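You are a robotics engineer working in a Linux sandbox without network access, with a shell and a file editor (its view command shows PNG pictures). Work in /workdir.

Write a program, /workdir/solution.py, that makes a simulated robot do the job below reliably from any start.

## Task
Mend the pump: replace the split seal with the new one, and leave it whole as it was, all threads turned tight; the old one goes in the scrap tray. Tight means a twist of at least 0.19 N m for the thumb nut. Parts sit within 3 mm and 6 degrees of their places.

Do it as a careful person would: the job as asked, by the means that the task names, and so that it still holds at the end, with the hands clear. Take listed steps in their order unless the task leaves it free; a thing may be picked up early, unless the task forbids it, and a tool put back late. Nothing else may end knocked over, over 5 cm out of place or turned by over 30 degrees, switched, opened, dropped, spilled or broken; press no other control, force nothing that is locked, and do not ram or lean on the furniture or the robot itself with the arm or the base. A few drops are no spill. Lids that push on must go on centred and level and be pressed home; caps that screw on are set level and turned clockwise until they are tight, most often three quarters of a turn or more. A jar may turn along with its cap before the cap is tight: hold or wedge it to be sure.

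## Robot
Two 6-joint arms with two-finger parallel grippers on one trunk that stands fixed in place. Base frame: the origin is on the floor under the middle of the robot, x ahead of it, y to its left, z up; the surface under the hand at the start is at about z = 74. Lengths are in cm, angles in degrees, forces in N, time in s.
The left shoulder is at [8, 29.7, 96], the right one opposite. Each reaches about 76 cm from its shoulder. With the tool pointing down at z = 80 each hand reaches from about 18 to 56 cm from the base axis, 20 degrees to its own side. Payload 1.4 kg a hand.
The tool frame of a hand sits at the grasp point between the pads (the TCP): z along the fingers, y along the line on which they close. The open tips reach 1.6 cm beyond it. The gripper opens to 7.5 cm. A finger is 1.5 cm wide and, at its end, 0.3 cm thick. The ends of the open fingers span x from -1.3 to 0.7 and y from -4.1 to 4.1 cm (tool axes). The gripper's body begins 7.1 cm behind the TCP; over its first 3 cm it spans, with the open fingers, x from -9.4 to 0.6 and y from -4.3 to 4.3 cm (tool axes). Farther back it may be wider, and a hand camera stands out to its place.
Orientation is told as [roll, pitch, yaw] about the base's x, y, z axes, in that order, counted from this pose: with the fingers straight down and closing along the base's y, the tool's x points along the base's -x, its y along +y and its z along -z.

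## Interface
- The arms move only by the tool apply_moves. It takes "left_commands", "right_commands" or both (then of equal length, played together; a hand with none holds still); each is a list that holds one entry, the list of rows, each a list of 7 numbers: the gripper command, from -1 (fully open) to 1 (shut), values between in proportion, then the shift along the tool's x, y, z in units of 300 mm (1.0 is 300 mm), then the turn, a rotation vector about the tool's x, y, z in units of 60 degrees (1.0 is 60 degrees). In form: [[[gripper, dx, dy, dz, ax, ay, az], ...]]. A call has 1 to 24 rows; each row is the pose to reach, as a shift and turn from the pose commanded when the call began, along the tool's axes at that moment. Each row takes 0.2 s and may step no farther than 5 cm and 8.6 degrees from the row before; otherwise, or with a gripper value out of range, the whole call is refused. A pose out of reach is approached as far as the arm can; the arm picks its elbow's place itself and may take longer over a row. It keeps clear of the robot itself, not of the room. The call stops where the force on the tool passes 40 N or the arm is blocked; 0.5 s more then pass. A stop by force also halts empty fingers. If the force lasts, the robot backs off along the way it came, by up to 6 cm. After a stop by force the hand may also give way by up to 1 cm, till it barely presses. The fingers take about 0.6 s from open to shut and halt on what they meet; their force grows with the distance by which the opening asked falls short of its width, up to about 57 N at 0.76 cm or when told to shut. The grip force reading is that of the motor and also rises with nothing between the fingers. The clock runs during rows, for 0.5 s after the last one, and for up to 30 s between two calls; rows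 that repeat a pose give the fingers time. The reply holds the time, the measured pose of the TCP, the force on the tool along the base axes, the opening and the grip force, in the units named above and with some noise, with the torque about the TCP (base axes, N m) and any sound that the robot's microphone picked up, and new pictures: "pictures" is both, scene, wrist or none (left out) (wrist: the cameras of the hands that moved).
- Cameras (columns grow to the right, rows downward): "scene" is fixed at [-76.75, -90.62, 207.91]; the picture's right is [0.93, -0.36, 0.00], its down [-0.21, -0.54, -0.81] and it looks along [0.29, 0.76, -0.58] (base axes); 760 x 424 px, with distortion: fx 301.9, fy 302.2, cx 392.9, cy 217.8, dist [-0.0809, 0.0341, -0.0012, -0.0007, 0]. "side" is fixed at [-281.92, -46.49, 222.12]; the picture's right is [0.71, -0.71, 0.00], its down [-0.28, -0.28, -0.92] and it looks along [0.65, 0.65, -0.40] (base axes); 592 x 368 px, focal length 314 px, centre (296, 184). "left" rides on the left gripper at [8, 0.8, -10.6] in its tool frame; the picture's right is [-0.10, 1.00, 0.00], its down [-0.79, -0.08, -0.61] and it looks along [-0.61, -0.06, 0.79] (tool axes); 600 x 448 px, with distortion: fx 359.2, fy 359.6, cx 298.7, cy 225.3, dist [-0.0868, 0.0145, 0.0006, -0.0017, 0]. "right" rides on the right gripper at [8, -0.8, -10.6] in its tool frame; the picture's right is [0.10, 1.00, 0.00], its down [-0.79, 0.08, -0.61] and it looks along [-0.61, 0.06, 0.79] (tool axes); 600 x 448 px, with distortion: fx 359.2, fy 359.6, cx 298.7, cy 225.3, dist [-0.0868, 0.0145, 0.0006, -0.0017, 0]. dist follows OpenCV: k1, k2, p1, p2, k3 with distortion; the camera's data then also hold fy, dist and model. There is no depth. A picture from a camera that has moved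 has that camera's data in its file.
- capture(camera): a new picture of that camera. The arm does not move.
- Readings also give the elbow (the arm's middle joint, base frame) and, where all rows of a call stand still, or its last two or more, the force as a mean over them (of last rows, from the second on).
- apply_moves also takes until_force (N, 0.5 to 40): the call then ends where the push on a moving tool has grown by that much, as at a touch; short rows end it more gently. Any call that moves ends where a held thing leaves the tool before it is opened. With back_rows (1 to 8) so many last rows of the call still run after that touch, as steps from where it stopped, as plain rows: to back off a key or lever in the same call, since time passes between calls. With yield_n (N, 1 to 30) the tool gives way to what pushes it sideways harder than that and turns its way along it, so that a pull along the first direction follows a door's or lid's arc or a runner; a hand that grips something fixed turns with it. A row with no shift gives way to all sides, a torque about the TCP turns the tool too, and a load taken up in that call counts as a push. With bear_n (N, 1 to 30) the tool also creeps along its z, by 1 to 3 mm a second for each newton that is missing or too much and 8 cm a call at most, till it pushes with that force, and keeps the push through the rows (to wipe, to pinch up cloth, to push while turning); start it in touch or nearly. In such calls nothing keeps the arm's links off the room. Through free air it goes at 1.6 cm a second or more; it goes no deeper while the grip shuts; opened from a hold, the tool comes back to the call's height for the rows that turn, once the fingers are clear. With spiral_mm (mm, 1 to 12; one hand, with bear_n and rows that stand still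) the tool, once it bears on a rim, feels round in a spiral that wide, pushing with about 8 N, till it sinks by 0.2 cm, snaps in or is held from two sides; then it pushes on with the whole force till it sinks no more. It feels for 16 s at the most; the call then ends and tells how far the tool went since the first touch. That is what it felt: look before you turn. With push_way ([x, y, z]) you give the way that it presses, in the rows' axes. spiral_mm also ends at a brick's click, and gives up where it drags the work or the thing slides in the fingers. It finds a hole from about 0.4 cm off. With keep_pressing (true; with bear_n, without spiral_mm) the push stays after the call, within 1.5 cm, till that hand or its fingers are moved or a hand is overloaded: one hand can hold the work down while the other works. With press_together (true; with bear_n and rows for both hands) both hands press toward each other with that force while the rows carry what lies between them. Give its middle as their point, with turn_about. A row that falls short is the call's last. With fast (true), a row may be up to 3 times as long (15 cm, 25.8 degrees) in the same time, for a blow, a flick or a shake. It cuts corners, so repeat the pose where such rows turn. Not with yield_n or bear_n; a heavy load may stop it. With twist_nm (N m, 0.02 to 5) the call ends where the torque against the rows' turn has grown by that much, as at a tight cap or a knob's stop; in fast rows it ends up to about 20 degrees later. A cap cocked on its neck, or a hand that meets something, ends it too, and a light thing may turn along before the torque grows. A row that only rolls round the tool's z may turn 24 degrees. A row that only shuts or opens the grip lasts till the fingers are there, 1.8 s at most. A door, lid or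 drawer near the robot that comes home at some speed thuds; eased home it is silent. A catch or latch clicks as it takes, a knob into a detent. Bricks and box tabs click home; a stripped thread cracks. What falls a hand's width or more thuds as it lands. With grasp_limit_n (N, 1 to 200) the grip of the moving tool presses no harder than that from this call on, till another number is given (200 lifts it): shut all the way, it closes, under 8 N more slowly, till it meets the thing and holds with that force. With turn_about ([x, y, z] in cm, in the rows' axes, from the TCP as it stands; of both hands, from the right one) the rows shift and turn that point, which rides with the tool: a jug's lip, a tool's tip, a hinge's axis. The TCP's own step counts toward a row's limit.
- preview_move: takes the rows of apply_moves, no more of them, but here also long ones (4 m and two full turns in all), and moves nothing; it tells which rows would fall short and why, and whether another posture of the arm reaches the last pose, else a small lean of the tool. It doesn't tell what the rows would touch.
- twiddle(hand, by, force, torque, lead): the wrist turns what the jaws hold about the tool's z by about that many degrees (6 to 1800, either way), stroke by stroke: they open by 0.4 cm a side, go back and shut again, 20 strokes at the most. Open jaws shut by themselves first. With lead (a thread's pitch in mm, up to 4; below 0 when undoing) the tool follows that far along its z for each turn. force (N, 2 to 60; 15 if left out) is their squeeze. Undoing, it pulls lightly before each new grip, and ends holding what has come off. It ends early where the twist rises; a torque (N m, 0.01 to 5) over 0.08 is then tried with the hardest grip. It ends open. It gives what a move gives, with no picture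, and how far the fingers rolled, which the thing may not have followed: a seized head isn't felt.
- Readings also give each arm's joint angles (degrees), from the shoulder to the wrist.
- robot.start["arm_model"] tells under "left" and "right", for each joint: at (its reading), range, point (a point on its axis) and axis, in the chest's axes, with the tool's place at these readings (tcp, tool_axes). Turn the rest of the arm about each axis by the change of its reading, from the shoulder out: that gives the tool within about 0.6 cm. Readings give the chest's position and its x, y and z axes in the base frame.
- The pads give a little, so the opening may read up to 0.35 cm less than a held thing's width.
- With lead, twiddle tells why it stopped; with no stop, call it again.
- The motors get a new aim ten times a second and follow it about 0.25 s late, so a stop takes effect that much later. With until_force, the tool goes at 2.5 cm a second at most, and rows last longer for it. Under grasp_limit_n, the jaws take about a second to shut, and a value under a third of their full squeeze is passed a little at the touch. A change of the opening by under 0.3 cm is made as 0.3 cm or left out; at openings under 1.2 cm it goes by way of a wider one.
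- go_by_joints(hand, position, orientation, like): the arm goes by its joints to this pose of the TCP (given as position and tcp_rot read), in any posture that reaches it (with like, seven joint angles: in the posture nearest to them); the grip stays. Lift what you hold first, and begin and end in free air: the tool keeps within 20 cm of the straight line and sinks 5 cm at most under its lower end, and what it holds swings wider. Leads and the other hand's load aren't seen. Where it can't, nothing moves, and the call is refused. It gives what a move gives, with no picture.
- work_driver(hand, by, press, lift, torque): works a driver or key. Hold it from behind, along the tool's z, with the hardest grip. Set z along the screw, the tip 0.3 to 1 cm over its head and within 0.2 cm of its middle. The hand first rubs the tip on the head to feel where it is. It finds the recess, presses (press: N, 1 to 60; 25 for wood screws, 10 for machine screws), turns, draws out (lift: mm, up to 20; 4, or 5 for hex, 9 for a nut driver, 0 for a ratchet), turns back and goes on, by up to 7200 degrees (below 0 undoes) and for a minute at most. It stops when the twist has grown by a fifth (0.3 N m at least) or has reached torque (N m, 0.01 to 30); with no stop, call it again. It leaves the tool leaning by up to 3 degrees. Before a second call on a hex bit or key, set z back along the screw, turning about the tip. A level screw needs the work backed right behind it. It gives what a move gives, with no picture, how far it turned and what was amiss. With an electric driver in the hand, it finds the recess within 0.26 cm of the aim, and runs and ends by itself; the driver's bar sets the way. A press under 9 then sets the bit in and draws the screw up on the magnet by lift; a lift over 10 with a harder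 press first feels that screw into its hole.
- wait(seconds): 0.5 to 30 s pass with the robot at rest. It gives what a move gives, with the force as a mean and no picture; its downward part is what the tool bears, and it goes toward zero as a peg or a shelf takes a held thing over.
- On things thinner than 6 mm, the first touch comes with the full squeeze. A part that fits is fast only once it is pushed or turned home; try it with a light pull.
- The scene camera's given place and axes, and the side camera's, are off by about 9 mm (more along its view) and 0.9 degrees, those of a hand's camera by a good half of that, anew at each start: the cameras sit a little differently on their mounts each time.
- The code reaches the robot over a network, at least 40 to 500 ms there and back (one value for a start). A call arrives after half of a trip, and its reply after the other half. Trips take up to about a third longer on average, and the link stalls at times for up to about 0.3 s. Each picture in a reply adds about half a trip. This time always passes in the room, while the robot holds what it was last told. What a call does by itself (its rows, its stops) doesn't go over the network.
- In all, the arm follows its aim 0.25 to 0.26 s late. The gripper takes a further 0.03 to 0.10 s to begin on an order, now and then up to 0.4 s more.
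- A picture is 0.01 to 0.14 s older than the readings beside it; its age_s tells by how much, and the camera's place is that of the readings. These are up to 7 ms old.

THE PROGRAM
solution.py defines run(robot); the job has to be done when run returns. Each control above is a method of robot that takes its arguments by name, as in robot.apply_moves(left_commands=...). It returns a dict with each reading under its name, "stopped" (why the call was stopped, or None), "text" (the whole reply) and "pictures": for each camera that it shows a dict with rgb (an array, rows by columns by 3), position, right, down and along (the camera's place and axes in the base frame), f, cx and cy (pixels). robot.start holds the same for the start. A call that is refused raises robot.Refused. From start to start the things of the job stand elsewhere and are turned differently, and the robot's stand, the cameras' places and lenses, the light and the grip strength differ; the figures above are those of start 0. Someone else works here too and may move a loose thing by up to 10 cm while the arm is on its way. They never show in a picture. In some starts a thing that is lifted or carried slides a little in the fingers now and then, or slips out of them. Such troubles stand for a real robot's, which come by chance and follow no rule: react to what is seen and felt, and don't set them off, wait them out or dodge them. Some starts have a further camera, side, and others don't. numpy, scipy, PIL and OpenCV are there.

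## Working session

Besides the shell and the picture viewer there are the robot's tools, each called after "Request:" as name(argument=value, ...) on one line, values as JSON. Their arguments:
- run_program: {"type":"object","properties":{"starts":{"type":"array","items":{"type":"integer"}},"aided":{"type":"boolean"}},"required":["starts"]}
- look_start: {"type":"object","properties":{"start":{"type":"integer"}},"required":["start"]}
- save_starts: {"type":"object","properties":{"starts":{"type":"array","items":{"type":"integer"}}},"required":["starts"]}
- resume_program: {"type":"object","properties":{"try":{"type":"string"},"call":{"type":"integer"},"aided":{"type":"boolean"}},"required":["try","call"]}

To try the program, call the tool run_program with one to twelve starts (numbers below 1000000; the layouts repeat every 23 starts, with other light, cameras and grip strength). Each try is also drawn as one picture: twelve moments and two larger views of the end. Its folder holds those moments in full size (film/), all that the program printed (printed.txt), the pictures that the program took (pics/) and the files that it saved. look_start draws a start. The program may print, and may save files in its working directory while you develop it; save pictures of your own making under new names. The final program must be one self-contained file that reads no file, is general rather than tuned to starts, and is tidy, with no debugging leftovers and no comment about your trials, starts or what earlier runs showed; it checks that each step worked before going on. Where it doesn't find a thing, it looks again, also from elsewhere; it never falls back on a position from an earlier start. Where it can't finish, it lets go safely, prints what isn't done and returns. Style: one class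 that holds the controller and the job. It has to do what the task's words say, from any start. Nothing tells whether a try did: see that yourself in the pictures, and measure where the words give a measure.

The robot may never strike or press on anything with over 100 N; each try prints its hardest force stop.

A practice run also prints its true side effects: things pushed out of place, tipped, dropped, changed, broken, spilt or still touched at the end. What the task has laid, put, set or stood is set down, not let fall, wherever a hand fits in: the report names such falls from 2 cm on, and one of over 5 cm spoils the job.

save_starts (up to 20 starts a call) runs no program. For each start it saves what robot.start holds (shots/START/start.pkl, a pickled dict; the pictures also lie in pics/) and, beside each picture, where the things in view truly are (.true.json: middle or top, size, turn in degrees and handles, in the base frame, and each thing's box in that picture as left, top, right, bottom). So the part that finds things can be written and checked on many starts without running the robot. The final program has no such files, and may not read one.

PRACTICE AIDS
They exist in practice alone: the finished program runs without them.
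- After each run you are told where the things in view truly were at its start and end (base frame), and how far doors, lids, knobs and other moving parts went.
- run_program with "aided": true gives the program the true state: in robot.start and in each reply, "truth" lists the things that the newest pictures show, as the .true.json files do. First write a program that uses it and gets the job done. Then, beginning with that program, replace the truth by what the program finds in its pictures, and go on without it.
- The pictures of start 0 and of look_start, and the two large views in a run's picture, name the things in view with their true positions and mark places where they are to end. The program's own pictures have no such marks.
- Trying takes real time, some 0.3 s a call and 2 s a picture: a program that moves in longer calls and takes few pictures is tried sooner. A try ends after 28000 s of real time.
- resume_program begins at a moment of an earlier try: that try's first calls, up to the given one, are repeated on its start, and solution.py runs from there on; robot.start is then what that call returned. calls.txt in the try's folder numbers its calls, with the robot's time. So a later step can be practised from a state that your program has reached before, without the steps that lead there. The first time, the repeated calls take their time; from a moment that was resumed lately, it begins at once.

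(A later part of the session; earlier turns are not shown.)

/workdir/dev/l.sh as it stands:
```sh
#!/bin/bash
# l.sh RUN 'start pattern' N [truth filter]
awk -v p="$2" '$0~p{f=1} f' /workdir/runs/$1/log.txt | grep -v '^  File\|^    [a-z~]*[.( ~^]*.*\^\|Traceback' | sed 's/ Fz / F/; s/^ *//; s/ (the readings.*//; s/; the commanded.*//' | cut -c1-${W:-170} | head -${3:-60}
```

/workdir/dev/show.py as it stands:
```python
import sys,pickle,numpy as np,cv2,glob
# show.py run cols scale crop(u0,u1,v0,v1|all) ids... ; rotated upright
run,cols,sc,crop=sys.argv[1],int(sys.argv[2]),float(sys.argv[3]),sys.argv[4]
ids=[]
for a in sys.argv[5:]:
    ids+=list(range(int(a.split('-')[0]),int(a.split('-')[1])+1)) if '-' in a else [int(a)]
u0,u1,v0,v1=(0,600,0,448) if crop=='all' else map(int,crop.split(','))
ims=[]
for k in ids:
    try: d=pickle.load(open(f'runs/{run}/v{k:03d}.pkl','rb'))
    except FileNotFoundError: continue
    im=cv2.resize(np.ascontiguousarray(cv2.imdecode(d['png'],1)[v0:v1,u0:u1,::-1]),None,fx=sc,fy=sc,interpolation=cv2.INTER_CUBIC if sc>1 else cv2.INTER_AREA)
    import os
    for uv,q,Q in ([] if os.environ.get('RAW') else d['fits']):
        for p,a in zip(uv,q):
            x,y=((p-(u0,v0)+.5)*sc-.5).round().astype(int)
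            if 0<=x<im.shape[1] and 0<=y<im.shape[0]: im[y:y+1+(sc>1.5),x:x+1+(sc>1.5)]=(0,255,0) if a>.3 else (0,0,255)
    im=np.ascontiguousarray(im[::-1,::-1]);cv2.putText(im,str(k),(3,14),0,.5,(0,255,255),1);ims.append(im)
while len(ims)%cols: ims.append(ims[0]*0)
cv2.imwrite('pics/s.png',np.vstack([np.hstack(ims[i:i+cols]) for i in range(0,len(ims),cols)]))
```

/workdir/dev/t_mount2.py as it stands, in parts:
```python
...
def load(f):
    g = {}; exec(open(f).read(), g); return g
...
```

Request:
run_program(starts=[18,19,13,30,31,34,23,25], aided=true)

```text
start 18: the program ran to its end; ended at 940 s after 632 calls; force stops 0; side effects: none; picture: runs/050_start18/film.png
truly, at the start (base frame, cm): new seal middle [41.3, -2.2, 75.3], turned -2.0 degrees; pump cylinder middle [44.0, 11.0, 82.2], turned -90.0 degrees; pump piston middle [44.0, 11.0, 85.0], turned -90.0 degrees; stroke spacer middle [44.0, 11.0, 82.2], turned -90.0 degrees; guide bush middle [44.0, 11.0, 86.0], turned -90.0 degrees; pump yoke middle [44.0, 11.0, 86.9], turned -90.0 degrees; thumb nut middle [44.0, 15.5, 88.2], turned -90.0 degrees; split seal middle [44.0, 11.0, 78.5], turned -90.0 degrees; scrap tray top [53.0, -15.5, 75.2], turned -90.0 degrees; valve block middle [44.0, 11.0, 81.8], turned -90.0 degrees; service board middle [44.0, 11.0, 74.4], turned -90.0 degrees; scrap tray middle [53.0, -15.5, 76.2], turned -90.0 degrees; orange cloth middle [39.4, -37.4, 76.5], its own corners [[48.0, -34.8, 74.5], [46.2, -41.8, 74.5], [42.8, -41.5, 75.0], [33.3, -29.0, 74.5]], 26% lying open; cloth tray middle [41.0, -37.5, 75.2], turned -90.0 degrees
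truly, at the end (base frame, cm): new seal middle [44.0, 11.1, 78.5], turned -19.0 degrees; pump cylinder middle [44.0, 11.0, 82.2], turned -90.0 degrees; pump piston middle [44.0, 11.0, 85.0], turned -90.0 degrees; stroke spacer middle [44.1, 11.0, 82.2], turned -90.0 degrees; guide bush middle [44.0, 11.0, 86.0], turned -91.0 degrees; pump yoke middle [44.0, 11.0, 86.9], turned -90.0 degrees; thumb nut middle [44.0, 15.5, 88.2], turned 156.0 degrees; thumb nut middle [44.0, 6.5, 88.2], turned 16.0 degrees; split seal middle [53.7, -15.4, 75.7], turned -91.0 degrees; scrap tray top [53.3, -15.4, 75.2], turned -90.0 degrees; orange cloth middle [39.4, -37.4, 76.5], its own corners [[48.0, -34.8, 74.5], [46.2, -41.8, 74.5], [42.8, -41.5, 75.0], [33.3, -29.0, 74.5]], 26% lying open; cloth tray middle [41.0, -37.5, 75.2], turned -90.0 degrees; valve block middle [44.0, 11.0, 81.8], turned -90.0 degrees; service board middle [44.0, 11.0, 74.4], turned -90.0 degrees; scrap tray middle [53.3, -15.4, 76.2], turned -90.0 degrees
truly, parts that move: pink mailer front wall turns from 90 (shut) to 0 (open) degrees: 0 at the start, 0 to 0 on the way, 0 at the end; pink mailer left inner wall turns from 90 (shut) to 0 (open) degrees: 0 at the start, 0 to 0 on the way, 0 at the end; pink mailer left outer wall turns from 90 (shut) to 0 (open) degrees: -0 at the start, -0 to -0 on the way, -0 at the end
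Setback: the right nut slipped out of the fingers. | Setback: the right nut does not go on. | Setback: the right nut does not go on. | The pump is mended, and the old seal lies in the scrap tray.

start 19: the program ran to its end; ended at 1179 s after 724 calls; force stops 0; side effects: none; picture: runs/050_start19/film.png
truly, at the start (base frame, cm): new seal middle [51.4, -4.9, 75.3], turned 12.0 degrees; pump cylinder middle [49.0, 11.0, 82.2], turned -90.0 degrees; pump piston middle [49.0, 11.0, 85.0], turned -90.0 degrees; stroke spacer middle [49.0, 11.0, 82.2], turned -90.0 degrees; guide bush middle [49.0, 11.0, 86.0], turned -90.0 degrees; pump yoke middle [49.0, 11.0, 86.9], turned -90.0 degrees; thumb nut middle [49.0, 15.5, 88.2], turned -90.0 degrees; thumb nut middle [49.0, 6.5, 88.2], turned -90.0 degrees; split seal middle [49.0, 11.0, 78.5], turned -90.0 degrees; scrap tray top [58.0, -15.5, 75.2], turned -90.0 degrees; valve block middle [49.0, 11.0, 81.8], turned -90.0 degrees; service board middle [49.0, 11.0, 74.4], turned -90.0 degrees; orange cloth middle [44.4, -37.3, 76.5], its own corners [[53.0, -34.8, 74.5], [51.2, -41.8, 74.5], [47.8, -41.5, 75.0], [38.3, -29.0, 74.5]], 26% lying open; scrap tray middle [58.0, -15.5, 76.2], turned -90.0 degrees; cloth tray middle [46.0, -37.5, 75.2], turned -90.0 degrees
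truly, at the end (base frame, cm): new seal middle [48.9, 11.1, 78.5], turned 37.0 degrees; pump cylinder middle [49.0, 11.0, 82.2], turned -90.0 degrees; pump piston middle [49.0, 11.0, 85.0], turned -90.0 degrees; stroke spacer middle [49.0, 11.0, 82.2], turned -90.0 degrees; guide bush middle [49.0, 11.0, 86.0], turned -91.0 degrees; pump yoke middle [49.0, 11.0, 86.9], turned -90.0 degrees; thumb nut middle [48.9, 15.5, 88.2], turned 114.0 degrees; thumb nut middle [49.0, 6.5, 88.2], turned 180.0 degrees; split seal middle [59.0, -15.4, 75.7], turned -9.0 degrees; scrap tray top [58.5, -15.5, 75.2], turned -90.0 degrees; orange cloth middle [44.4, -37.3, 76.5], its own corners [[53.0, -34.8, 74.5], [51.2, -41.8, 74.5], [47.8, -41.5, 75.0], [38.3, -29.0, 74.5]], 26% lying open; cloth tray middle [46.0, -37.5, 75.2], turned -90.0 degrees; valve block middle [49.0, 11.0, 81.8], turned -90.0 degrees; service board middle [49.0, 11.0, 74.4], turned -90.0 degrees; scrap tray middle [58.5, -15.5, 76.2], turned -90.0 degrees
Setback: the new seal is not seen on the pump. | Setback: the yoke does not go down. | Setback: the left nut is not where it was. | The pump is mended, and the old seal lies in the scrap tray.

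start 13: the program ran to its end; ended at 1131 s after 749 calls; force stops 0; side effects: none; picture: runs/050_start13/film.png
truly, at the start (base frame, cm): new seal middle [48.8, 1.3, 75.3], turned 8.0 degrees; pump cylinder middle [44.0, 16.0, 82.2], turned -90.0 degrees; pump piston middle [44.0, 16.0, 85.0], turned -90.0 degrees; stroke spacer middle [44.0, 16.0, 82.2], turned -90.0 degrees; guide bush middle [44.0, 16.0, 86.0], turned -90.0 degrees; pump yoke middle [44.0, 16.0, 86.9], turned -90.0 degrees; thumb nut middle [44.0, 20.5, 88.2], turned -90.0 degrees; split seal middle [44.0, 16.0, 78.5], turned -90.0 degrees; scrap tray top [53.0, -10.5, 75.2], turned -90.0 degrees; orange cloth middle [39.4, -32.3, 76.5], its own corners [[48.0, -29.8, 74.5], [46.2, -36.8, 74.5], [42.8, -36.5, 75.0], [33.3, -24.0, 74.5]], 26% lying open; cloth tray middle [41.0, -32.5, 75.2], turned -90.0 degrees; scrap tray middle [53.0, -10.5, 76.2], turned -90.0 degrees; valve block middle [44.0, 16.0, 81.8], turned -90.0 degrees; service board middle [44.0, 16.0, 74.4], turned -90.0 degrees; mailer leaflet middle [55.8, -31.1, 53.3], turned 0.0 degrees
truly, at the end (base frame, cm): new seal middle [43.9, 16.1, 78.5], turned -83.0 degrees; pump cylinder middle [43.9, 16.0, 82.2], turned -91.0 degrees; pump piston middle [43.9, 16.0, 85.0], turned -92.0 degrees; stroke spacer middle [43.9, 16.0, 82.2], turned -92.0 degrees; guide bush middle [43.9, 16.0, 86.0], turned -92.0 degrees; pump yoke middle [43.9, 16.0, 86.9], turned -92.0 degrees; thumb nut middle [44.1, 20.5, 88.2], turned 71.0 degrees; thumb nut middle [43.8, 11.5, 88.2], turned 44.0 degrees; split seal middle [53.7, -10.2, 75.7], turned 165.0 degrees; scrap tray top [53.2, -10.4, 75.2], turned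 -90.0 degrees; orange cloth middle [39.4, -32.3, 76.5], its own corners [[48.0, -29.8, 74.5], [46.2, -36.8, 74.5], [42.8, -36.5, 75.0], [33.3, -24.0, 74.5]], 26% lying open; cloth tray middle [41.0, -32.5, 75.2], turned -90.0 degrees; valve block middle [43.9, 16.0, 81.8], turned -91.0 degrees; service board middle [44.0, 16.0, 74.4], turned -90.0 degrees; scrap tray middle [53.2, -10.4, 76.2], turned -90.0 degrees
truly, parts that move: pink mailer front wall turns from 90 (shut) to 0 (open) degrees: 0 at the start, 0 to 0 on the way, 0 at the end; pink mailer back wall turns from 90 (shut) to 0 (open) degrees: -0 at the start, -0 to -0 on the way, -0 at the end; pink mailer left outer wall turns from 90 (shut) to 0 (open) degrees: -0 at the start, -0 to -0 on the way, -0 at the end; pink mailer left inner wall turns from 90 (shut) to 0 (open) degrees: 0 at the start, 0 to 0 on the way, 0 at the end; pink mailer lid turns from 90 (shut) to 0 (open) degrees: -0 at the start, -0 to -0 on the way, -0 at the end
Setback: the right nut does not go on. | Setback: the right nut does not go on. | The pump is mended, and the old seal lies in the scrap tray.

start 30: the program ran to its end; ended at 1024 s after 685 calls; force stops 0; side effects: none; picture: runs/050_start30/film.png
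truly, at the start (base frame, cm): new seal middle [46.4, -9.7, 75.3], turned -166.0 degrees; pump cylinder middle [49.0, 6.0, 82.2], turned -90.0 degrees; pump piston middle [49.0, 6.0, 85.0], turned -90.0 degrees; stroke spacer middle [49.0, 6.0, 82.2], turned -90.0 degrees; guide bush middle [49.0, 6.0, 86.0], turned -90.0 degrees; pump yoke middle [49.0, 6.0, 86.9], turned -90.0 degrees; thumb nut middle [49.0, 10.5, 88.2], turned -90.0 degrees; thumb nut middle [49.0, 1.5, 88.2], turned -90.0 degrees; split seal middle [49.0, 6.0, 78.5], turned -90.0 degrees; scrap tray top [58.0, -20.5, 75.2], turned -90.0 degrees; valve block middle [49.0, 6.0, 81.8], turned -90.0 degrees; scrap tray middle [58.0, -20.5, 76.2], turned -90.0 degrees; service board middle [49.0, 6.0, 74.4], turned -90.0 degrees; orange cloth middle [44.4, -42.4, 76.5], its own corners [[53.0, -39.8, 74.5], [51.2, -46.8, 74.5], [47.8, -46.5, 75.0], [38.3, -34.0, 74.5]], 26% lying open; cloth tray middle [46.0, -42.5, 75.2], turned -90.0 degrees
truly, at the end (base frame, cm): new seal middle [48.9, 6.1, 78.5], turned -170.0 degrees; pump cylinder middle [48.9, 6.1, 82.2], turned -92.0 degrees; pump piston middle [48.9, 6.0, 85.0], turned -91.0 degrees; stroke spacer middle [48.9, 6.0, 82.2], turned -91.0 degrees; guide bush middle [48.9, 6.0, 86.0], turned -93.0 degrees; pump yoke middle [48.9, 6.0, 86.9], turned -91.0 degrees; thumb nut middle [49.1, 10.5, 88.2], turned 166.0 degrees; thumb nut middle [48.9, 1.5, 88.2], turned -149.0 degrees; split seal middle [58.7, -20.6, 75.7], turned -89.0 degrees; scrap tray top [58.3, -20.6, 75.2], turned -89.0 degrees; orange cloth middle [44.4, -42.4, 76.5], its own corners [[53.0, -39.8, 74.5], [51.2, -46.8, 74.5], [47.8, -46.5, 75.0], [38.3, -34.0,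 74.5]], 26% lying open; cloth tray middle [46.0, -42.5, 75.2], turned -90.0 degrees; scrap tray middle [58.3, -20.6, 76.2], turned -89.0 degrees; valve block middle [49.0, 6.0, 81.8], turned -91.0 degrees
The pump is mended, and the old seal lies in the scrap tray.

start 31: the program ran to its end; ended at 1359 s after 534 calls; force stops 0; side effects: none; picture: runs/050_start31/film.png
truly, at the start (base frame, cm): new seal middle [47.8, -2.8, 75.3], turned -120.0 degrees; pump cylinder middle [49.0, 11.0, 82.2], turned -90.0 degrees; pump piston middle [49.0, 11.0, 85.0], turned -90.0 degrees; stroke spacer middle [49.0, 11.0, 82.2], turned -90.0 degrees; guide bush middle [49.0, 11.0, 86.0], turned -90.0 degrees; pump yoke middle [49.0, 11.0, 86.9], turned -90.0 degrees; thumb nut middle [49.0, 15.5, 88.2], turned -90.0 degrees; thumb nut middle [49.0, 6.5, 88.2], turned -90.0 degrees; split seal middle [49.0, 11.0, 78.5], turned -90.0 degrees; scrap tray top [58.0, -15.5, 75.2], turned -90.0 degrees; valve block middle [49.0, 11.0, 81.8], turned -90.0 degrees; service board middle [49.0, 11.0, 74.4], turned -90.0 degrees; scrap tray middle [58.0, -15.5, 76.2], turned -90.0 degrees; orange cloth middle [44.4, -37.4, 76.5], its own corners [[53.0, -34.8, 74.5], [51.2, -41.8, 74.5], [47.8, -41.5, 75.0], [38.3, -29.0, 74.5]], 26% lying open; cloth tray middle [46.0, -37.5, 75.2], turned -90.0 degrees
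truly, at the end (base frame, cm): new seal middle [49.0, 11.0, 78.5], turned -155.0 degrees; pump cylinder middle [49.0, 11.0, 82.2], turned -90.0 degrees; pump piston middle [48.9, 11.0, 85.0], turned -90.0 degrees; stroke spacer middle [49.0, 11.0, 82.2], turned -90.0 degrees; guide bush middle [49.0, 11.0, 86.0], turned -90.0 degrees; pump yoke middle [49.0, 11.0, 86.9], turned -90.0 degrees; thumb nut middle [49.1, 15.5, 88.2], turned -178.0 degrees; thumb nut middle [49.0, 6.5, 88.2], turned -143.0 degrees; split seal middle [38.7, 3.3, 75.3], turned -57.0 degrees; scrap tray top [58.0, -15.5, 75.2], turned -90.0 degrees; scrap tray middle [58.0, -15.5, 76.2], turned -90.0 degrees; orange cloth middle [44.4, -37.4, 76.5], its own corners [[53.0, -34.8, 74.5], [51.2, -41.8, 74.5], [47.8, -41.5, 75.0], [38.3, -29.0, 74.5]], 26% lying open; cloth tray middle [46.0, -37.5, 75.2], turned -90.0 degrees; valve block middle [49.0, 11.0, 81.8], turned -90.0 degrees; service board middle [49.0, 11.0, 74.4], turned -90.0 degrees; pump leaflet middle [75.1, 12.9, 87.3], turned -90.0 degrees
Traceback (most recent call last):
  File "solution.py", line 1760, in run
    d.mend()
    ~~~~~~^^
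  File "solution.py", line 1647, in mend
    self.attempt(*steps[0][1:])
    ~~~~~~~~~~~~^^^^^^^^^^^^^^^
  File "solution.py", line 1709, in attempt
    r = super().attempt(*a); self.done += 1
  File "solution.py", line 1625, in attempt
    self.back_off()
    ~~~~~~~~~~~~~^^
  File "solution.py", line 1717, in back_off
    if self.fails > 3 or self.total > 10: raise RuntimeError('dev limit')
                                          ^^^^^^^^^^^^^^^^^^^^^^^^^^^^^^^
RuntimeError: dev limit

Setback: the pump was not found. | Setback: the pump was not found. | Setback: the pump was not found. | Setback: the pump was not found.

start 34: the program ran to its end; ended at 880 s after 527 calls; force stops 0; side effects: none; picture: runs/050_start34/film.png
truly, at the start (base frame, cm): new seal middle [58.4, 11.8, 75.3], turned 25.0 degrees; pump cylinder middle [49.0, 16.0, 82.2], turned -90.0 degrees; pump piston middle [49.0, 16.0, 85.0], turned -90.0 degrees; stroke spacer middle [49.0, 16.0, 82.2], turned -90.0 degrees; guide bush middle [49.0, 16.0, 86.0], turned -90.0 degrees; pump yoke middle [49.0, 16.0, 86.9], turned -90.0 degrees; thumb nut middle [49.0, 20.5, 88.2], turned -90.0 degrees; thumb nut middle [49.0, 11.5, 88.2], turned -90.0 degrees; split seal middle [49.0, 16.0, 78.5], turned -90.0 degrees; scrap tray top [58.0, -10.5, 75.2], turned -90.0 degrees; orange cloth middle [44.4, -32.3, 76.5], its own corners [[53.0, -29.8, 74.5], [51.2, -36.8, 74.5], [47.8, -36.5, 75.0], [38.3, -24.0, 74.5]], 26% lying open; cloth tray middle [46.0, -32.5, 75.2], turned -90.0 degrees; scrap tray middle [58.0, -10.5, 76.2], turned -90.0 degrees; valve block middle [49.0, 16.0, 81.8], turned -90.0 degrees; service board middle [49.0, 16.0, 74.4], turned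 -90.0 degrees
truly, at the end (base frame, cm): new seal middle [49.0, 16.1, 78.5], turned -92.0 degrees; pump cylinder middle [49.0, 16.0, 82.2], turned -91.0 degrees; pump piston middle [49.0, 16.0, 85.0], turned -91.0 degrees; stroke spacer middle [49.0, 16.0, 82.2], turned -91.0 degrees; guide bush middle [49.0, 16.0, 86.0], turned -90.0 degrees; pump yoke middle [49.0, 16.0, 86.9], turned -90.0 degrees; thumb nut middle [49.1, 20.5, 88.2], turned 98.0 degrees; thumb nut middle [49.0, 11.5, 88.2], turned -87.0 degrees; split seal middle [58.9, -10.2, 75.7], turned -61.0 degrees; scrap tray top [58.2, -10.5, 75.2], turned -90.0 degrees; orange cloth middle [44.4, -32.3, 76.5], its own corners [[53.0, -29.8, 74.5], [51.2, -36.8, 74.5], [47.8, -36.5, 75.0], [38.3, -24.0, 74.5]], 26% lying open; cloth tray middle [46.0, -32.5, 75.2], turned -90.0 degrees; valve block middle [49.0, 16.0, 81.8], turned -90.0 degrees; service board middle [49.0, 16.0, 74.4], turned -90.0 degrees
truly, parts that move: pink mailer front wall turns from 90 (shut) to 0 (open) degrees: 0 at the start, 0 to 0 on the way, 0 at the end
The pump is mended, and the old seal lies in the scrap tray.

start 23: the program ran to its end; ended at 1134 s after 551 calls; force stops 0; side effects: none; picture: runs/050_start23/film.png
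truly, at the start (base frame, cm): new seal middle [52.9, 2.8, 75.3], turned 132.0 degrees; pump cylinder middle [49.0, 16.0, 82.2], turned -90.0 degrees; pump piston middle [49.0, 16.0, 85.0], turned -90.0 degrees; stroke spacer middle [49.0, 16.0, 82.2], turned -90.0 degrees; guide bush middle [49.0, 16.0, 86.0], turned -90.0 degrees; pump yoke middle [49.0, 16.0, 86.9], turned -90.0 degrees; thumb nut middle [49.0, 20.5, 88.2], turned -90.0 degrees; split seal middle [49.0, 16.0, 78.5], turned -90.0 degrees; scrap tray top [58.0, -10.5, 75.2], turned -90.0 degrees; orange cloth middle [44.4, -32.3, 76.5], its own corners [[53.0, -29.8, 74.5], [51.2, -36.8, 74.5], [47.8, -36.5, 75.0], [38.3, -24.0, 74.5]], 26% lying open; cloth tray middle [46.0, -32.5, 75.2], turned -90.0 degrees; scrap tray middle [58.0, -10.5, 76.2], turned -90.0 degrees; valve block middle [49.0, 16.0, 81.8], turned -90.0 degrees; service board middle [49.0, 16.0, 74.4], turned -90.0 degrees
truly, at the end (base frame, cm): new seal middle [48.9, 16.1, 78.5], turned 72.0 degrees; pump cylinder middle [49.0, 16.1, 82.2], turned -90.0 degrees; pump piston middle [48.9, 16.1, 85.0], turned -90.0 degrees; stroke spacer middle [48.9, 16.1, 82.2], turned -90.0 degrees; guide bush middle [49.0, 16.1, 86.0], turned -90.0 degrees; pump yoke middle [48.9, 16.0, 86.9], turned -90.0 degrees; thumb nut middle [49.0, 20.5, 88.2], turned 170.0 degrees; thumb nut middle [49.0, 11.5, 88.2], turned 43.0 degrees; split seal middle [59.9, -10.4, 75.7], turned -52.0 degrees; scrap tray top [58.1, -10.4, 75.2], turned -90.0 degrees; orange cloth middle [44.4, -32.3, 76.5], its own corners [[53.0, -29.8, 74.5], [51.2, -36.8, 74.5], [47.8, -36.5, 75.0], [38.3, -24.0, 74.5]], 26% lying open; cloth tray middle [46.0,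 -32.5, 75.2], turned -90.0 degrees; valve block middle [49.0, 16.0, 81.8], turned -90.0 degrees; service board middle [49.0, 16.0, 74.4], turned -90.0 degrees
Setback: the yoke slipped out of the fingers. | Setback: the old seal is not seen on the pump. | The pump is mended, and the old seal lies in the scrap tray.

start 25: the program ran to its end; ended at 1206 s after 638 calls; force stops 0; side effects: none; picture: runs/050_start25/film.png
truly, at the start (base frame, cm): new seal middle [54.8, -2.0, 75.3], turned -26.0 degrees; pump cylinder middle [49.0, 11.0, 82.2], turned -90.0 degrees; pump piston middle [49.0, 11.0, 85.0], turned -90.0 degrees; stroke spacer middle [49.0, 11.0, 82.2], turned -90.0 degrees; guide bush middle [49.0, 11.0, 86.0], turned -90.0 degrees; pump yoke middle [49.0, 11.0, 86.9], turned -90.0 degrees; thumb nut middle [49.0, 15.5, 88.2], turned -90.0 degrees; thumb nut middle [49.0, 6.5, 88.2], turned -90.0 degrees; split seal middle [49.0, 11.0, 78.5], turned -90.0 degrees; scrap tray top [58.0, -15.5, 75.2], turned -90.0 degrees; valve block middle [49.0, 11.0, 81.8], turned -90.0 degrees; service board middle [49.0, 11.0, 74.4], turned -90.0 degrees; scrap tray middle [58.0, -15.5, 76.2], turned -90.0 degrees; orange cloth middle [44.4, -37.4, 76.5], its own corners [[53.0, -34.8, 74.5], [51.2, -41.8, 74.5], [47.8, -41.5, 75.0], [38.3, -29.0, 74.5]], 26% lying open; cloth tray middle [46.0, -37.5, 75.2], turned -90.0 degrees
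truly, at the end (base frame, cm): new seal middle [48.9, 11.0, 78.5], turned 42.0 degrees; pump cylinder middle [49.0, 11.1, 82.2], turned -91.0 degrees; pump piston middle [49.0, 11.1, 85.0], turned -91.0 degrees; stroke spacer middle [49.0, 11.1, 82.2], turned -91.0 degrees; guide bush middle [49.1, 11.0, 86.0], turned -91.0 degrees; pump yoke middle [49.1, 11.0, 86.9], turned -91.0 degrees; thumb nut middle [49.1, 15.5, 88.2], turned 168.0 degrees; thumb nut middle [48.9, 6.5, 88.2], turned 60.0 degrees; split seal middle [58.8, -15.6, 75.7], turned -83.0 degrees; scrap tray top [58.1, -15.5, 75.2], turned -90.0 degrees; orange cloth middle [44.4, -37.4, 76.5], its own corners [[53.0, -34.8, 74.5], [51.2, -41.8, 74.5], [47.8, -41.5, 75.0], [38.3, -29.0, 74.5]], 26% lying open; cloth tray middle [46.0, -37.5, 75.2], turned -90.0 degrees; valve block middle [49.0, 11.0, 81.8], turned -91.0 degrees; service board middle [49.0, 11.0, 74.4], turned -90.0 degrees
Setback: the new seal has shifted in the fingers. | Setback: the new seal slipped out of the fingers. | Setback: the new seal is not seen on the pump. | Setback: the yoke slipped out of the fingers. | Setback: the left nut slipped out of the fingers. | The pump is mended, and the old seal lies in the scrap tray.
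```

```bash
cd /workdir; W=140 dev/l.sh 050_start31 '>> old seal: board -> tray' 30; python3 - <<'E'
import pickle,glob,numpy as np
np.set_printoptions(precision=2,suppress=True)
n=0
for f in sorted(glob.glob('runs/050_start31/v*.pkl')):
    d=pickle.load(open(f,'rb'))
    if d['meta']['arm']=='right':
        m=d['meta']['mount']; print(f[-8:],m[:3,3],m[:3,2]); n+=1
        if n>5: break
E
```

```text
>> old seal: board -> tray call 468 t 944.1 left
v181 reg False q 0.18 n 993 step [-3.71 -0.24 -0.38 -1.49  5.03 -0.5 ]
pump 7.02 8.26 0.75 0.32 -2.51 -9.67 0.35 981 F-2.2 w 7.49 v181 X0.18/993
v182 reg False q 0.20 n 1054 step [-1.73 -2.56 -1.37 -5.05  3.22  0.24]
pump 9.52 10.26 -0.18 0.47 -0.87 -10.22 0.31 989 F1.3 w 7.49 v182 X0.20/1054
v183 reg False q 0.15 n 969 step [-1.05 -1.72 -1.73 -0.09  4.5   2.71]
pump 5.65 7.64 0.09 -0.28 -0.92 -9.58 0.3 732 F-1.9 w 7.49 v183 X0.15/969
v184 reg False q 0.16 n 805 step [-1.52 -0.11 -1.68 -0.84  4.82  4.65]
pump 8.56 5.74 0.02 -1.89 -1.99 -8.47 0.37 634 F-1.8 w 7.49 v184 X0.16/805
v185 reg False q 0.17 n 967 step [-3.75 -0.16 -0.68 -1.49  4.59 -1.58]
pump 7.28 8.33 -0.34 0.46 -1.74 -10.17 0.32 997 F0.9 w 7.49 v185 X0.17/967
v186 reg False q 0.12 n 760 step [ 5.82 -4.34  0.56 -0.5  -1.08  4.99]
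pump -14.56 5.69 -0.04 -0.5 -0.44 -8.36 0.17 783 F0.9 w 7.49 v186 X0.12/760
v187 reg False q 0.18 n 932 step [-4.18 -1.46 -0.14 -1.98  3.65 -0.13]
pump 7.66 4.24 0.67 0.14 -2.21 -8.62 0.3 908 F-3.7 w 7.49 v187 X0.18/932
Setback: the pump was not found.
truth new 0,0,3.7; cylin 0,0,7.4; pisto -0.1,0,10.2; yoke 0,0,12.1 y-90; nut 0.1,4.5,13.4; nut 0,-4.5,13.4; split -10.3,-7.7,0.5; block 0,0,
v188 reg False q 0.19 n 915 step [-3.23 -1.6   0.34 -2.91  3.15  1.94]
v189 reg False q 0.17 n 983 step [-3.09 -0.35 -0.75 -0.98  4.7   1.14]
pump 6.84 8.2 0.79 0.44 -2.44 -9.63 0.36 982 F-3.8 w 7.49 v189 X0.17/983
v190 reg False q 0.19 n 1054 step [-1.75 -2.92 -1.77 -3.66  3.57  0.11]
pump 9.54 10.18 -0.21 0.59 -1.12 -9.89 0.3 990 F0.7 w 7.49 v190 X0.19/1054
v191 reg False q 0.15 n 890 step [-1.41 -3.27 -0.77 -2.95  1.    1.  ]
pump 5.57 9.47 0.68 -0.79 -0.12 -10.82 0.3 759 F-2.0 w 7.49 v191 X0.15/890
v192 reg False q 0.16 n 795 step [-1.59 -0.46 -1.77 -0.27  3.79  5.51]
pump 8.46 5.53 0.22 -2.02 -2.86 -8.15 0.38 622 F-2.3 w 7.49 v192 X0.16/795
v193 reg False q 0.17 n 971 step [-2.7  -0.26 -0.75 -1.43  5.65  0.69]
pump 7.31 8.21 -0.31 0.12 -1.55 -10.2 0.32 994 F2.8 w 7.49 v193 X0.17/971
v194 reg False q 0.12 n 934 step [ 1.94 -1.03  0.37  0.11 -3.66 -4.65]
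pump -14.49 5.56 -0.06 -0.34 -0.43 -8.39 0.16 809 F0.6 w 7.49 v194 X0.12/934
v181.pkl [  8.81  -1.17 -11.09] [-0.61  0.06  0.79]
v182.pkl [  8.81  -1.17 -11.09] [-0.61  0.06  0.79]
v183.pkl [  8.81  -1.17 -11.09] [-0.61  0.06  0.79]
v184.pkl [  8.81  -1.17 -11.09] [-0.61  0.06  0.79]
v185.pkl [  8.81  -1.17 -11.09] [-0.61  0.06  0.79]
v186.pkl [  8.81  -1.17 -11.09] [-0.61  0.06  0.79]
```

```bash
cd /workdir && sed -n 288,506p dev/p1_geom.py
```

```text
# ---------------------------------------------------------------- pictures

# Hue, its tolerance and the least saturation, on OpenCV's scales.
COLOURS = {'orange': (15, 10, 85), 'blue': (109, 10, 160), 'red': (177, 8, 120)}


def picture_pose(picture):
    axes = Rotation.from_matrix(np.c_[picture['right'], picture['down'], picture['along']])
    return frame(picture['position'], axes.as_matrix())


def make_view(picture):
    """A picture with its lens and its colour gradients; free marks the pixels that may be used."""
    smooth = cv2.GaussianBlur(24 * np.sqrt(picture['rgb'].astype(np.float32) + 20), (0, 0), 0.9)
    free = np.zeros(smooth.shape[:2], np.float32)
    free[3:-3, 3:-3] = 1
    return Record(rgb=picture['rgb'], focal=np.array([picture['f'], picture.get('fy', picture['f'])]),
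                  centre=np.array([picture['cx'], picture['cy']]), dist=picture.get('dist', np.zeros(5)), free=free,
                  du=cv2.Sobel(smooth, -1, 1, 0) / 8, dv=cv2.Sobel(smooth, -1, 0, 1) / 8)


def project(view, points):
    """Pixels of points given in the camera's frame."""
    x, y = np.moveaxis(np.clip(points[..., :2] / np.maximum(points[..., 2:], 0.5), -1.4, 1.4), -1, 0)
    k1, k2, p1, p2, k3 = view.dist
    r = x * x + y * y
    gain = 1 + r * (k1 + r * (k2 + r * k3))
    bent = [x * gain + 2 * p1 * x * y + p2 * (r + 2 * x * x), y * gain + p1 * (r + 2 * y * y) + 2 * p2 * x * y]
    return np.stack(bent, -1) * view.focal + view.centre


def sample(image, pixels):
    pixels = pixels.astype(np.float32)
    return cv2.remap(image, pixels[..., 0], pixels[..., 1], cv2.INTER_LINEAR)


def project_edges(view, pose, edges):
    """The pixels of edge samples and the edges' normals there."""
    pixels = project(view, carry(pose, edges[:, :3]))
    along = project(view, carry(pose, edges[:, :3] + 0.01 * edges[:, 3:])) - pixels
    return pixels, along[:, ::-1] * (-1, 1) / (norm(along, axis=1)[:, None] + 1e-9)


def edge_strength(view, pixels, normals):
    """The contrast across each edge (rows) at each of the pixels tried for it (columns)."""
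    du, dv = sample(view.du, pixels), sample(view.dv, pixels)
    nu, nv = normals.astype(np.float32).T[:, :, None, None]
    return np.sqrt(np.maximum(((du * nu + dv * nv) ** 2 - 2 * (du * nv - dv * nu) ** 2).mean(-1), 0))


def match_edges(view, pixels, normals, blur):
    """For each sample the offset along its normal to the edges nearby, its weight, and how well it matches."""
    steps = np.arange(-3 * blur - 1, 3 * blur + 1.01, 0.5)
    strength = edge_strength(view, pixels[:, None] + steps[:, None] * normals[:, None], normals)
    before, here, after = strength[:, :-2], strength[:, 1:-1], strength[:, 2:]
    peak = (here > before) & (here >= after)
    offset = steps[1:-1] + peak * 0.25 * (before - after) / np.minimum(before - 2 * here + after, -1e-6)
    votes = peak * here ** 2 / (here ** 2 + 16) * np.exp(-0.5 * (offset / blur) ** 2)
    total = votes.sum(1)
    weight = np.minimum(total, 1) * total / (total + 0.15)
    return (votes * offset).sum(1) / (total + 1e-9), weight, votes.max(1)


def scan_edges(view, pose, edges, reach):
    """A square of shifts up to reach pixels, and for each how well the shifted edges match the picture."""
    steps = np.arange(-reach, reach + 1, 1.5)
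    shifts = np.stack(np.meshgrid(steps, steps), -1).reshape(-1, 2)
    pixels, normals = project_edges(view, pose, edges[::1 + len(edges) // 400])
    strength = edge_strength(view, pixels[:, None] + shifts, normals) ** 2
    return shifts, cv2.GaussianBlur((strength / (strength + 25)).mean(0).reshape(len(steps), -1), (0, 0), 0.8)


def unmasked(view, pose, edges):
    if not len(edges):
        return edges
    return edges[sample(view.free, project(view, carry(pose, edges[None, :, :3])))[0] > 0.99]


def on_one_line(edges):
    """Which pairs of samples lie on the same straight edge."""
    turns, jumps = np.diff(edges[:, 3:], axis=0), np.cross(np.diff(edges[:, :3], axis=0), edges[1:, 3:])
    line = np.r_[0, np.cumsum(norm(turns, axis=1) + norm(jumps, axis=1) > 1e-4)]
    return (line[:, None] == line).astype(float)


def fit_edges(view, edges_from, place, prior, trust=lambda step: 1.0):
    """Fits a model to a picture.

    place(step) is the model's pose in the camera's frame, for a step of six with the covariance prior, and
    edges_from(eye) gives its edge samples. Returns the step, its covariance and its quality: the share of
    edges found, times trust(step). Glints shift a straight edge as a whole, so its samples share an error.
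    """
    def linearise(step):
        pose = place(step)
        edges = unmasked(view, pose, edges_from(inv(pose)[:3, 3]))
        if len(edges) < 12:
            return edges, None
        pixels = project(view, carry(pose, edges[:, :3]))
        moved = [project(view, carry(place(step + 0.01 * unit), edges[:, :3])) for unit in np.eye(6)]
        return edges, 100 * (np.stack(moved, -1) - pixels[..., None])

    def refine(step):
        for blur in (3.0, 2.0, 1.4, 1.0):
            if blur > 1.2 * reach and blur > 1.5:
                continue
            edges, flow = linearise(step)
            if flow is None:
                return nothing
            together = on_one_line(edges)
            for _ in range(3):
                pixels, normals = project_edges(view, place(step), edges)
                offset, weight, quality = match_edges(view, pixels, normals, blur)
                slope = np.einsum('ij,ijk->ik', normals, flow)
                weight = weight / (blur ** 2 * (1 + len(edges) / 150))
                pull = slope.T * weight
                pull = pull - pull @ together * weight / (0.5 + together @ weight)
                cov = inv(pull @ slope + stiffness)
                step = step + cov @ (pull @ offset - stiffness @ step)
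        quality = quality.mean() * trust(step)
        merit = quality - 0.15 * (step @ stiffness @ step) / np.sqrt(len(edges))
        return Record(step=step, cov=cov, quality=quality, merit=merit, count=len(edges))

    stiffness, nothing = inv(prior), Record(step=np.zeros(6), cov=prior, quality=0.0, merit=-1.0, count=0)
    edges, flow = linearise(np.zeros(6))
    if flow is None:
        return nothing
    flow = flow.mean(0)
    scatter = flow @ prior @ flow.T + 0.5 * np.eye(2)
    reach = min(np.sqrt(scatter.diagonal().max()), 16)
    shifts, score = scan_edges(view, place(np.zeros(6)), edges, 3 * reach)
    score -= 0.003 * np.einsum('ij,jk,ik->i', shifts, inv(scatter), shifts).reshape(score.shape)
    peaks = np.flatnonzero(score >= cv2.dilate(score, np.ones((3, 3))))
    starts = shifts[peaks[np.argsort(-score.ravel()[peaks])[:3]]] @ (prior @ flow.T @ inv(scatter)).T
    return max(map(refine, [np.zeros(6), *starts]), key=lambda fit: fit.merit)


def fit_mount(view, mount, width):
    """The camera's true pose in the tool frame, from the fingers that it shows, and the share of edges found."""
    edges = np.vstack([polyline(line) for edge in (FINGER_INNER, FINGER_OUTER) for line in fingers(edge, width)])
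    fits = []
    for depth in (0, -0.6, 0.6, -1.2, 1.2):
        guess = mount @ frame((0, 0, depth))
        fit = fit_edges(view, lambda eye: edges, lambda step: inv(nudged(guess, step)), spread(*[0.45] * 6))
        fits.append((nudged(guess, fit.step), fit.quality))
    return max(fits, key=lambda fit: fit[1])


def mask_hand(view, mount, width):
    hand = np.zeros(view.free.shape, np.uint8)
    for finger in fingers(np.vstack([FINGER_INNER[::-1], FINGER_OUTER, FINGER_ROOT]), width):
        cv2.fillPoly(hand, [project(view, carry(inv(mount), finger)).round().astype(np.int32)], 1)
    body = project(view, carry(inv(mount), [(0.7, y, -6.2) for y in (-8, -4, 0, 4, 8)]))
    cv2.fillPoly(hand, [np.vstack([body, body[::-1] + (0, 999)]).round().astype(np.int32)], 1)
    view.free[cv2.dilate(hand, np.ones((9, 9), np.uint8)) > 0] = 0


def rays(view, pixels):
    """Directions in the camera's frame for pixels."""
    flat = cv2.undistortPoints(np.reshape((pixels - view.centre) / view.focal, (-1, 1, 2)), np.eye(3), view.dist)
    return np.c_[flat[:, 0], np.ones(len(flat))]


def on_level(view, pixels, height):
    """Where the rays through pixels meet a level plane."""
    ways = rays(view, pixels) @ view.pose[:3, :3].T
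    return view.pose[:3, 3] + ways * ((height - view.pose[2, 3]) / np.minimum(ways[:, 2:], -0.05))


def colour_mask(view, colour, strictness=1.0):
    hue, saturation, value = cv2.split(cv2.cvtColor(cv2.GaussianBlur(view.rgb, (0, 0), 1), cv2.COLOR_RGB2HSV))
    middle, width, least = COLOURS[colour]
    off = np.abs((hue.astype(int) - middle + 90) % 180 - 90)
    return (off <= width) & (saturation >= strictness * least) & (value > 35)


def blobs(view, colour, least=20):
    """The pixels of each patch of a colour."""
    count, labels = cv2.connectedComponents((colour_mask(view, colour) & (view.free > 0)).astype(np.uint8))
    sizes = np.bincount(labels.ravel(), minlength=count)
    return [np.argwhere(labels == k)[:, ::-1].astype(float) for k in range(1, count) if sizes[k] >= least]


def colour_share(view, colour, points):
    """The share of the points that show a colour, of those that the hand leaves free."""
    if not len(points):
        return 0.0
    pixels = project(view, carry(inv(view.pose), points))[None]
    free = sample(view.free, pixels) > 0.99
    return (sample(colour_mask(view, colour, 0.75).astype(np.float32), pixels) * free).sum() / max(free.sum(), 1)


def places_by_colour(view, colour, height, yaws):
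    """Poses on the board for a thing that has a colour at some height."""
    poses = []
    for patch in sorted(blobs(view, colour), key=len)[-4:]:
        points = on_level(view, patch, height)
        poses += [frame((points.min(0) + points.max(0)) / 2 * (1, 1, 0), rot((0, 0, yaw))) for yaw in yaws]
    return poses


def places_by_edges(view, shape, yaws, others):
    """The few poses on the board, near the camera, at which a shape's edges match best."""
    eye, scored = view.pose[:3, 3], []
    for x, y in np.mgrid[-18:19:3, -36:37:3].reshape(2, -1).T:
        foot = carry(inv(view.pose), (x, y, 0))
        if norm(eye[:2] - (x, y)) > 40 or norm(foot[:2]) > foot[2]:
            continue
        for yaw in yaws:
            pose = frame((x, y, 0), rot((0, 0, yaw)))
            seen = inv(view.pose) @ pose
            edges = seen_edges(shape, carry(inv(pose), eye), placed(others, inv(pose)))
            free = unmasked(view, seen, edges)
            if len(free) > max(25, 0.6 * len(edges)):
                shifts, score = scan_edges(view, seen, free, 1.6 * view.focal[0] / foot[2])
                pose[:3, 3] = on_level(view, project(view, foot) + shifts[score.argmax()], 0)[0]
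                scored.append((score.max(), pose))
    return [pose for _, pose in sorted(scored, key=lambda entry: -entry[0])[:8]]
```

```bash
cd /workdir && python3 dev/show.py 050_start31 2 1.0 all 181 182 183 184; python3 - <<'E'
import pickle,glob,numpy as np
np.set_printoptions(precision=2,suppress=True)
for r in sorted(glob.glob('runs/0[45][015]_start*')):
    out=[]
    for arm in ('left','right'):
        for f in sorted(glob.glob(r+'/v*.pkl')):
            d=pickle.load(open(f,'rb'))
            if d['meta']['arm']==arm:
                out.append((f[-8:-4], d['meta'].get('reg'))); break
    print(r[5:], [(a, None if b is None else (b[0],round(float(b[1]),2),b[3])) for a,b in out[1:]])
E
grep -h '^    pump' runs/0[45][015]_start*/log.txt | awk '{print $2,$3,$4,$5,$6,$7,$8,$13,$14}' | grep -v 'v1[89][0-9]\|v2[0-9][0-9]' | head -30
```

```text
040_start10 []
041_start1 [('v159', (True, 0.61, array([ 0.33,  0.48, -0.39, -2.24, -0.38,  3.1 ])))]
041_start10 [('v210', (True, 0.59, array([-0.6 , -0.44, -0.31, -0.2 ,  0.45,  1.39])))]
041_start15 [('v191', (True, 0.61, array([ 0.85, -0.98, -0.07,  0.95,  1.3 , -0.31])))]
041_start3 [('v181', (True, 0.64, array([ 1.16, -1.67, -0.7 , -2.49,  3.32,  0.77])))]
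041_start5 [('v238', (True, 0.61, array([ 0.79, -1.78, -0.22, -2.  , -0.58, -1.69])))]
041_start7 []
045_start11 [('v220', (True, 0.62, array([ 0.72, -0.42, -0.04,  1.56, -1.42,  0.08])))]
045_start12 [('v213', (True, 0.65, array([ 0.11, -1.16, -0.28,  1.37, -1.44,  2.94])))]
045_start13 [('v182', (True, 0.44, array([-0.23,  1.89,  0.28, -0.95, -0.59,  0.32])))]
045_start16 [('v205', (True, 0.67, array([-0.48,  0.13, -0.06,  0.51, -2.82, -0.98])))]
045_start17 [('v165', (True, 0.62, array([-0.79,  0.31, -0.02, -0.86, -2.4 ,  1.3 ])))]
045_start6 [('v224', (True, 0.64, array([ 1.43, -1.17, -0.2 ,  0.08, -1.81, -6.58])))]
045_start7 []
045_start8 []
050_start13 [('v256', (True, 0.49, array([-0.14,  1.72,  0.04, -0.89, -1.83,  2.05])))]
050_start18 [('v244', (True, 0.63, array([-0.31, -0.18, -0.12,  1.05, -0.62, -0.03])))]
050_start19 [('v255', (True, 0.65, array([-2.19,  0.34, -0.12,  1.84,  1.17, -3.23])))]
050_start23 [('v187', (True, 0.63, array([ 0.89, -2.19, -0.71, -4.27,  1.06, -2.19])))]
050_start25 [('v233', (True, 0.62, array([ 0.36,  0.79,  0.03, -0.94, -2.9 ,  3.92])))]
050_start30 [('v254', (True, 0.6, array([ 0.09, -0.36, -0.28, -2.7 , -0.49,  1.22])))]
050_start31 [('v181', (False, 0.18, array([-3.71, -0.24, -0.38, -1.49,  5.03, -0.5 ])))]
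050_start34 [('v187', (True, 0.66, array([ 0.23, -0.22, -0.09,  1.58, -1.39,  1.9 ])))]
-2.49 0.01 -0.67 1.41 2.07 0.74 0.63 7.49 v1
7.13 8.98 -0.76 -0.1 2.12 -0.5 0.59 7.5 v1
-1.73 -6.1 0.26 -1.64 1.36 4.23 0.65 7.51 v1
3.86 -11.14 0.75 -0.28 -0.79 1.67 0.54 7.5 v1
8.95 -2.27 1.21 -0.45 -1.68 -0.67 0.59 7.5 v1
7.85 -5.51 -0.36 1.14 0.76 -0.43 0.64 7.5 v1
8.54 3.15 0.87 -0.33 -0.76 -0.46 0.57 7.51 v1
7.41 8.09 -0.14 -3.21 0.64 2.39 0.61 7.5 v1
2.37 5.16 -0.91 2.76 2.43 -3.11 0.59 7.49 v1
2.49 3.44 -0.24 -1.41 1.44 -0.28 0.64 7.5 v1
-2.9 -5.81 -0.49 0.43 2.07 -1.36 0.64 7.5 v1
3.57 2.92 0.49 1.69 -1.01 -5.87 0.59 7.51 v1
7.87 -5.51 -0.31 1.23 0.71 -0.31 0.64 7.5 v1
8.44 -1.35 0.71 -2.01 -0.03 2.77 0.56 7.51 v1
2.4 5.2 -0.92 2.73 2.47 -2.89 0.59 7.49 v1
3.06 -1.32 0.17 0.34 0.04 -0.46 0.65 7.49 v1
5.85 -0.56 -1.31 -0.13 3.51 -0.33 0.48 7.5 v1
8.67 2.88 0.96 -0.42 -1.2 -1.17 0.59 7.49 v1
7.81 0.07 -0.39 1.03 1.24 2.18 0.65 7.5 v1
7.62 -5.68 -0.39 1.4 0.78 -1.02 0.67 7.51 v1
8.22 -1.6 0.62 -1.77 0.17 2.92 0.6 7.49 v1
8.4 3.39 0.72 -0.33 -0.64 -0.41 0.61 7.51 v1
```

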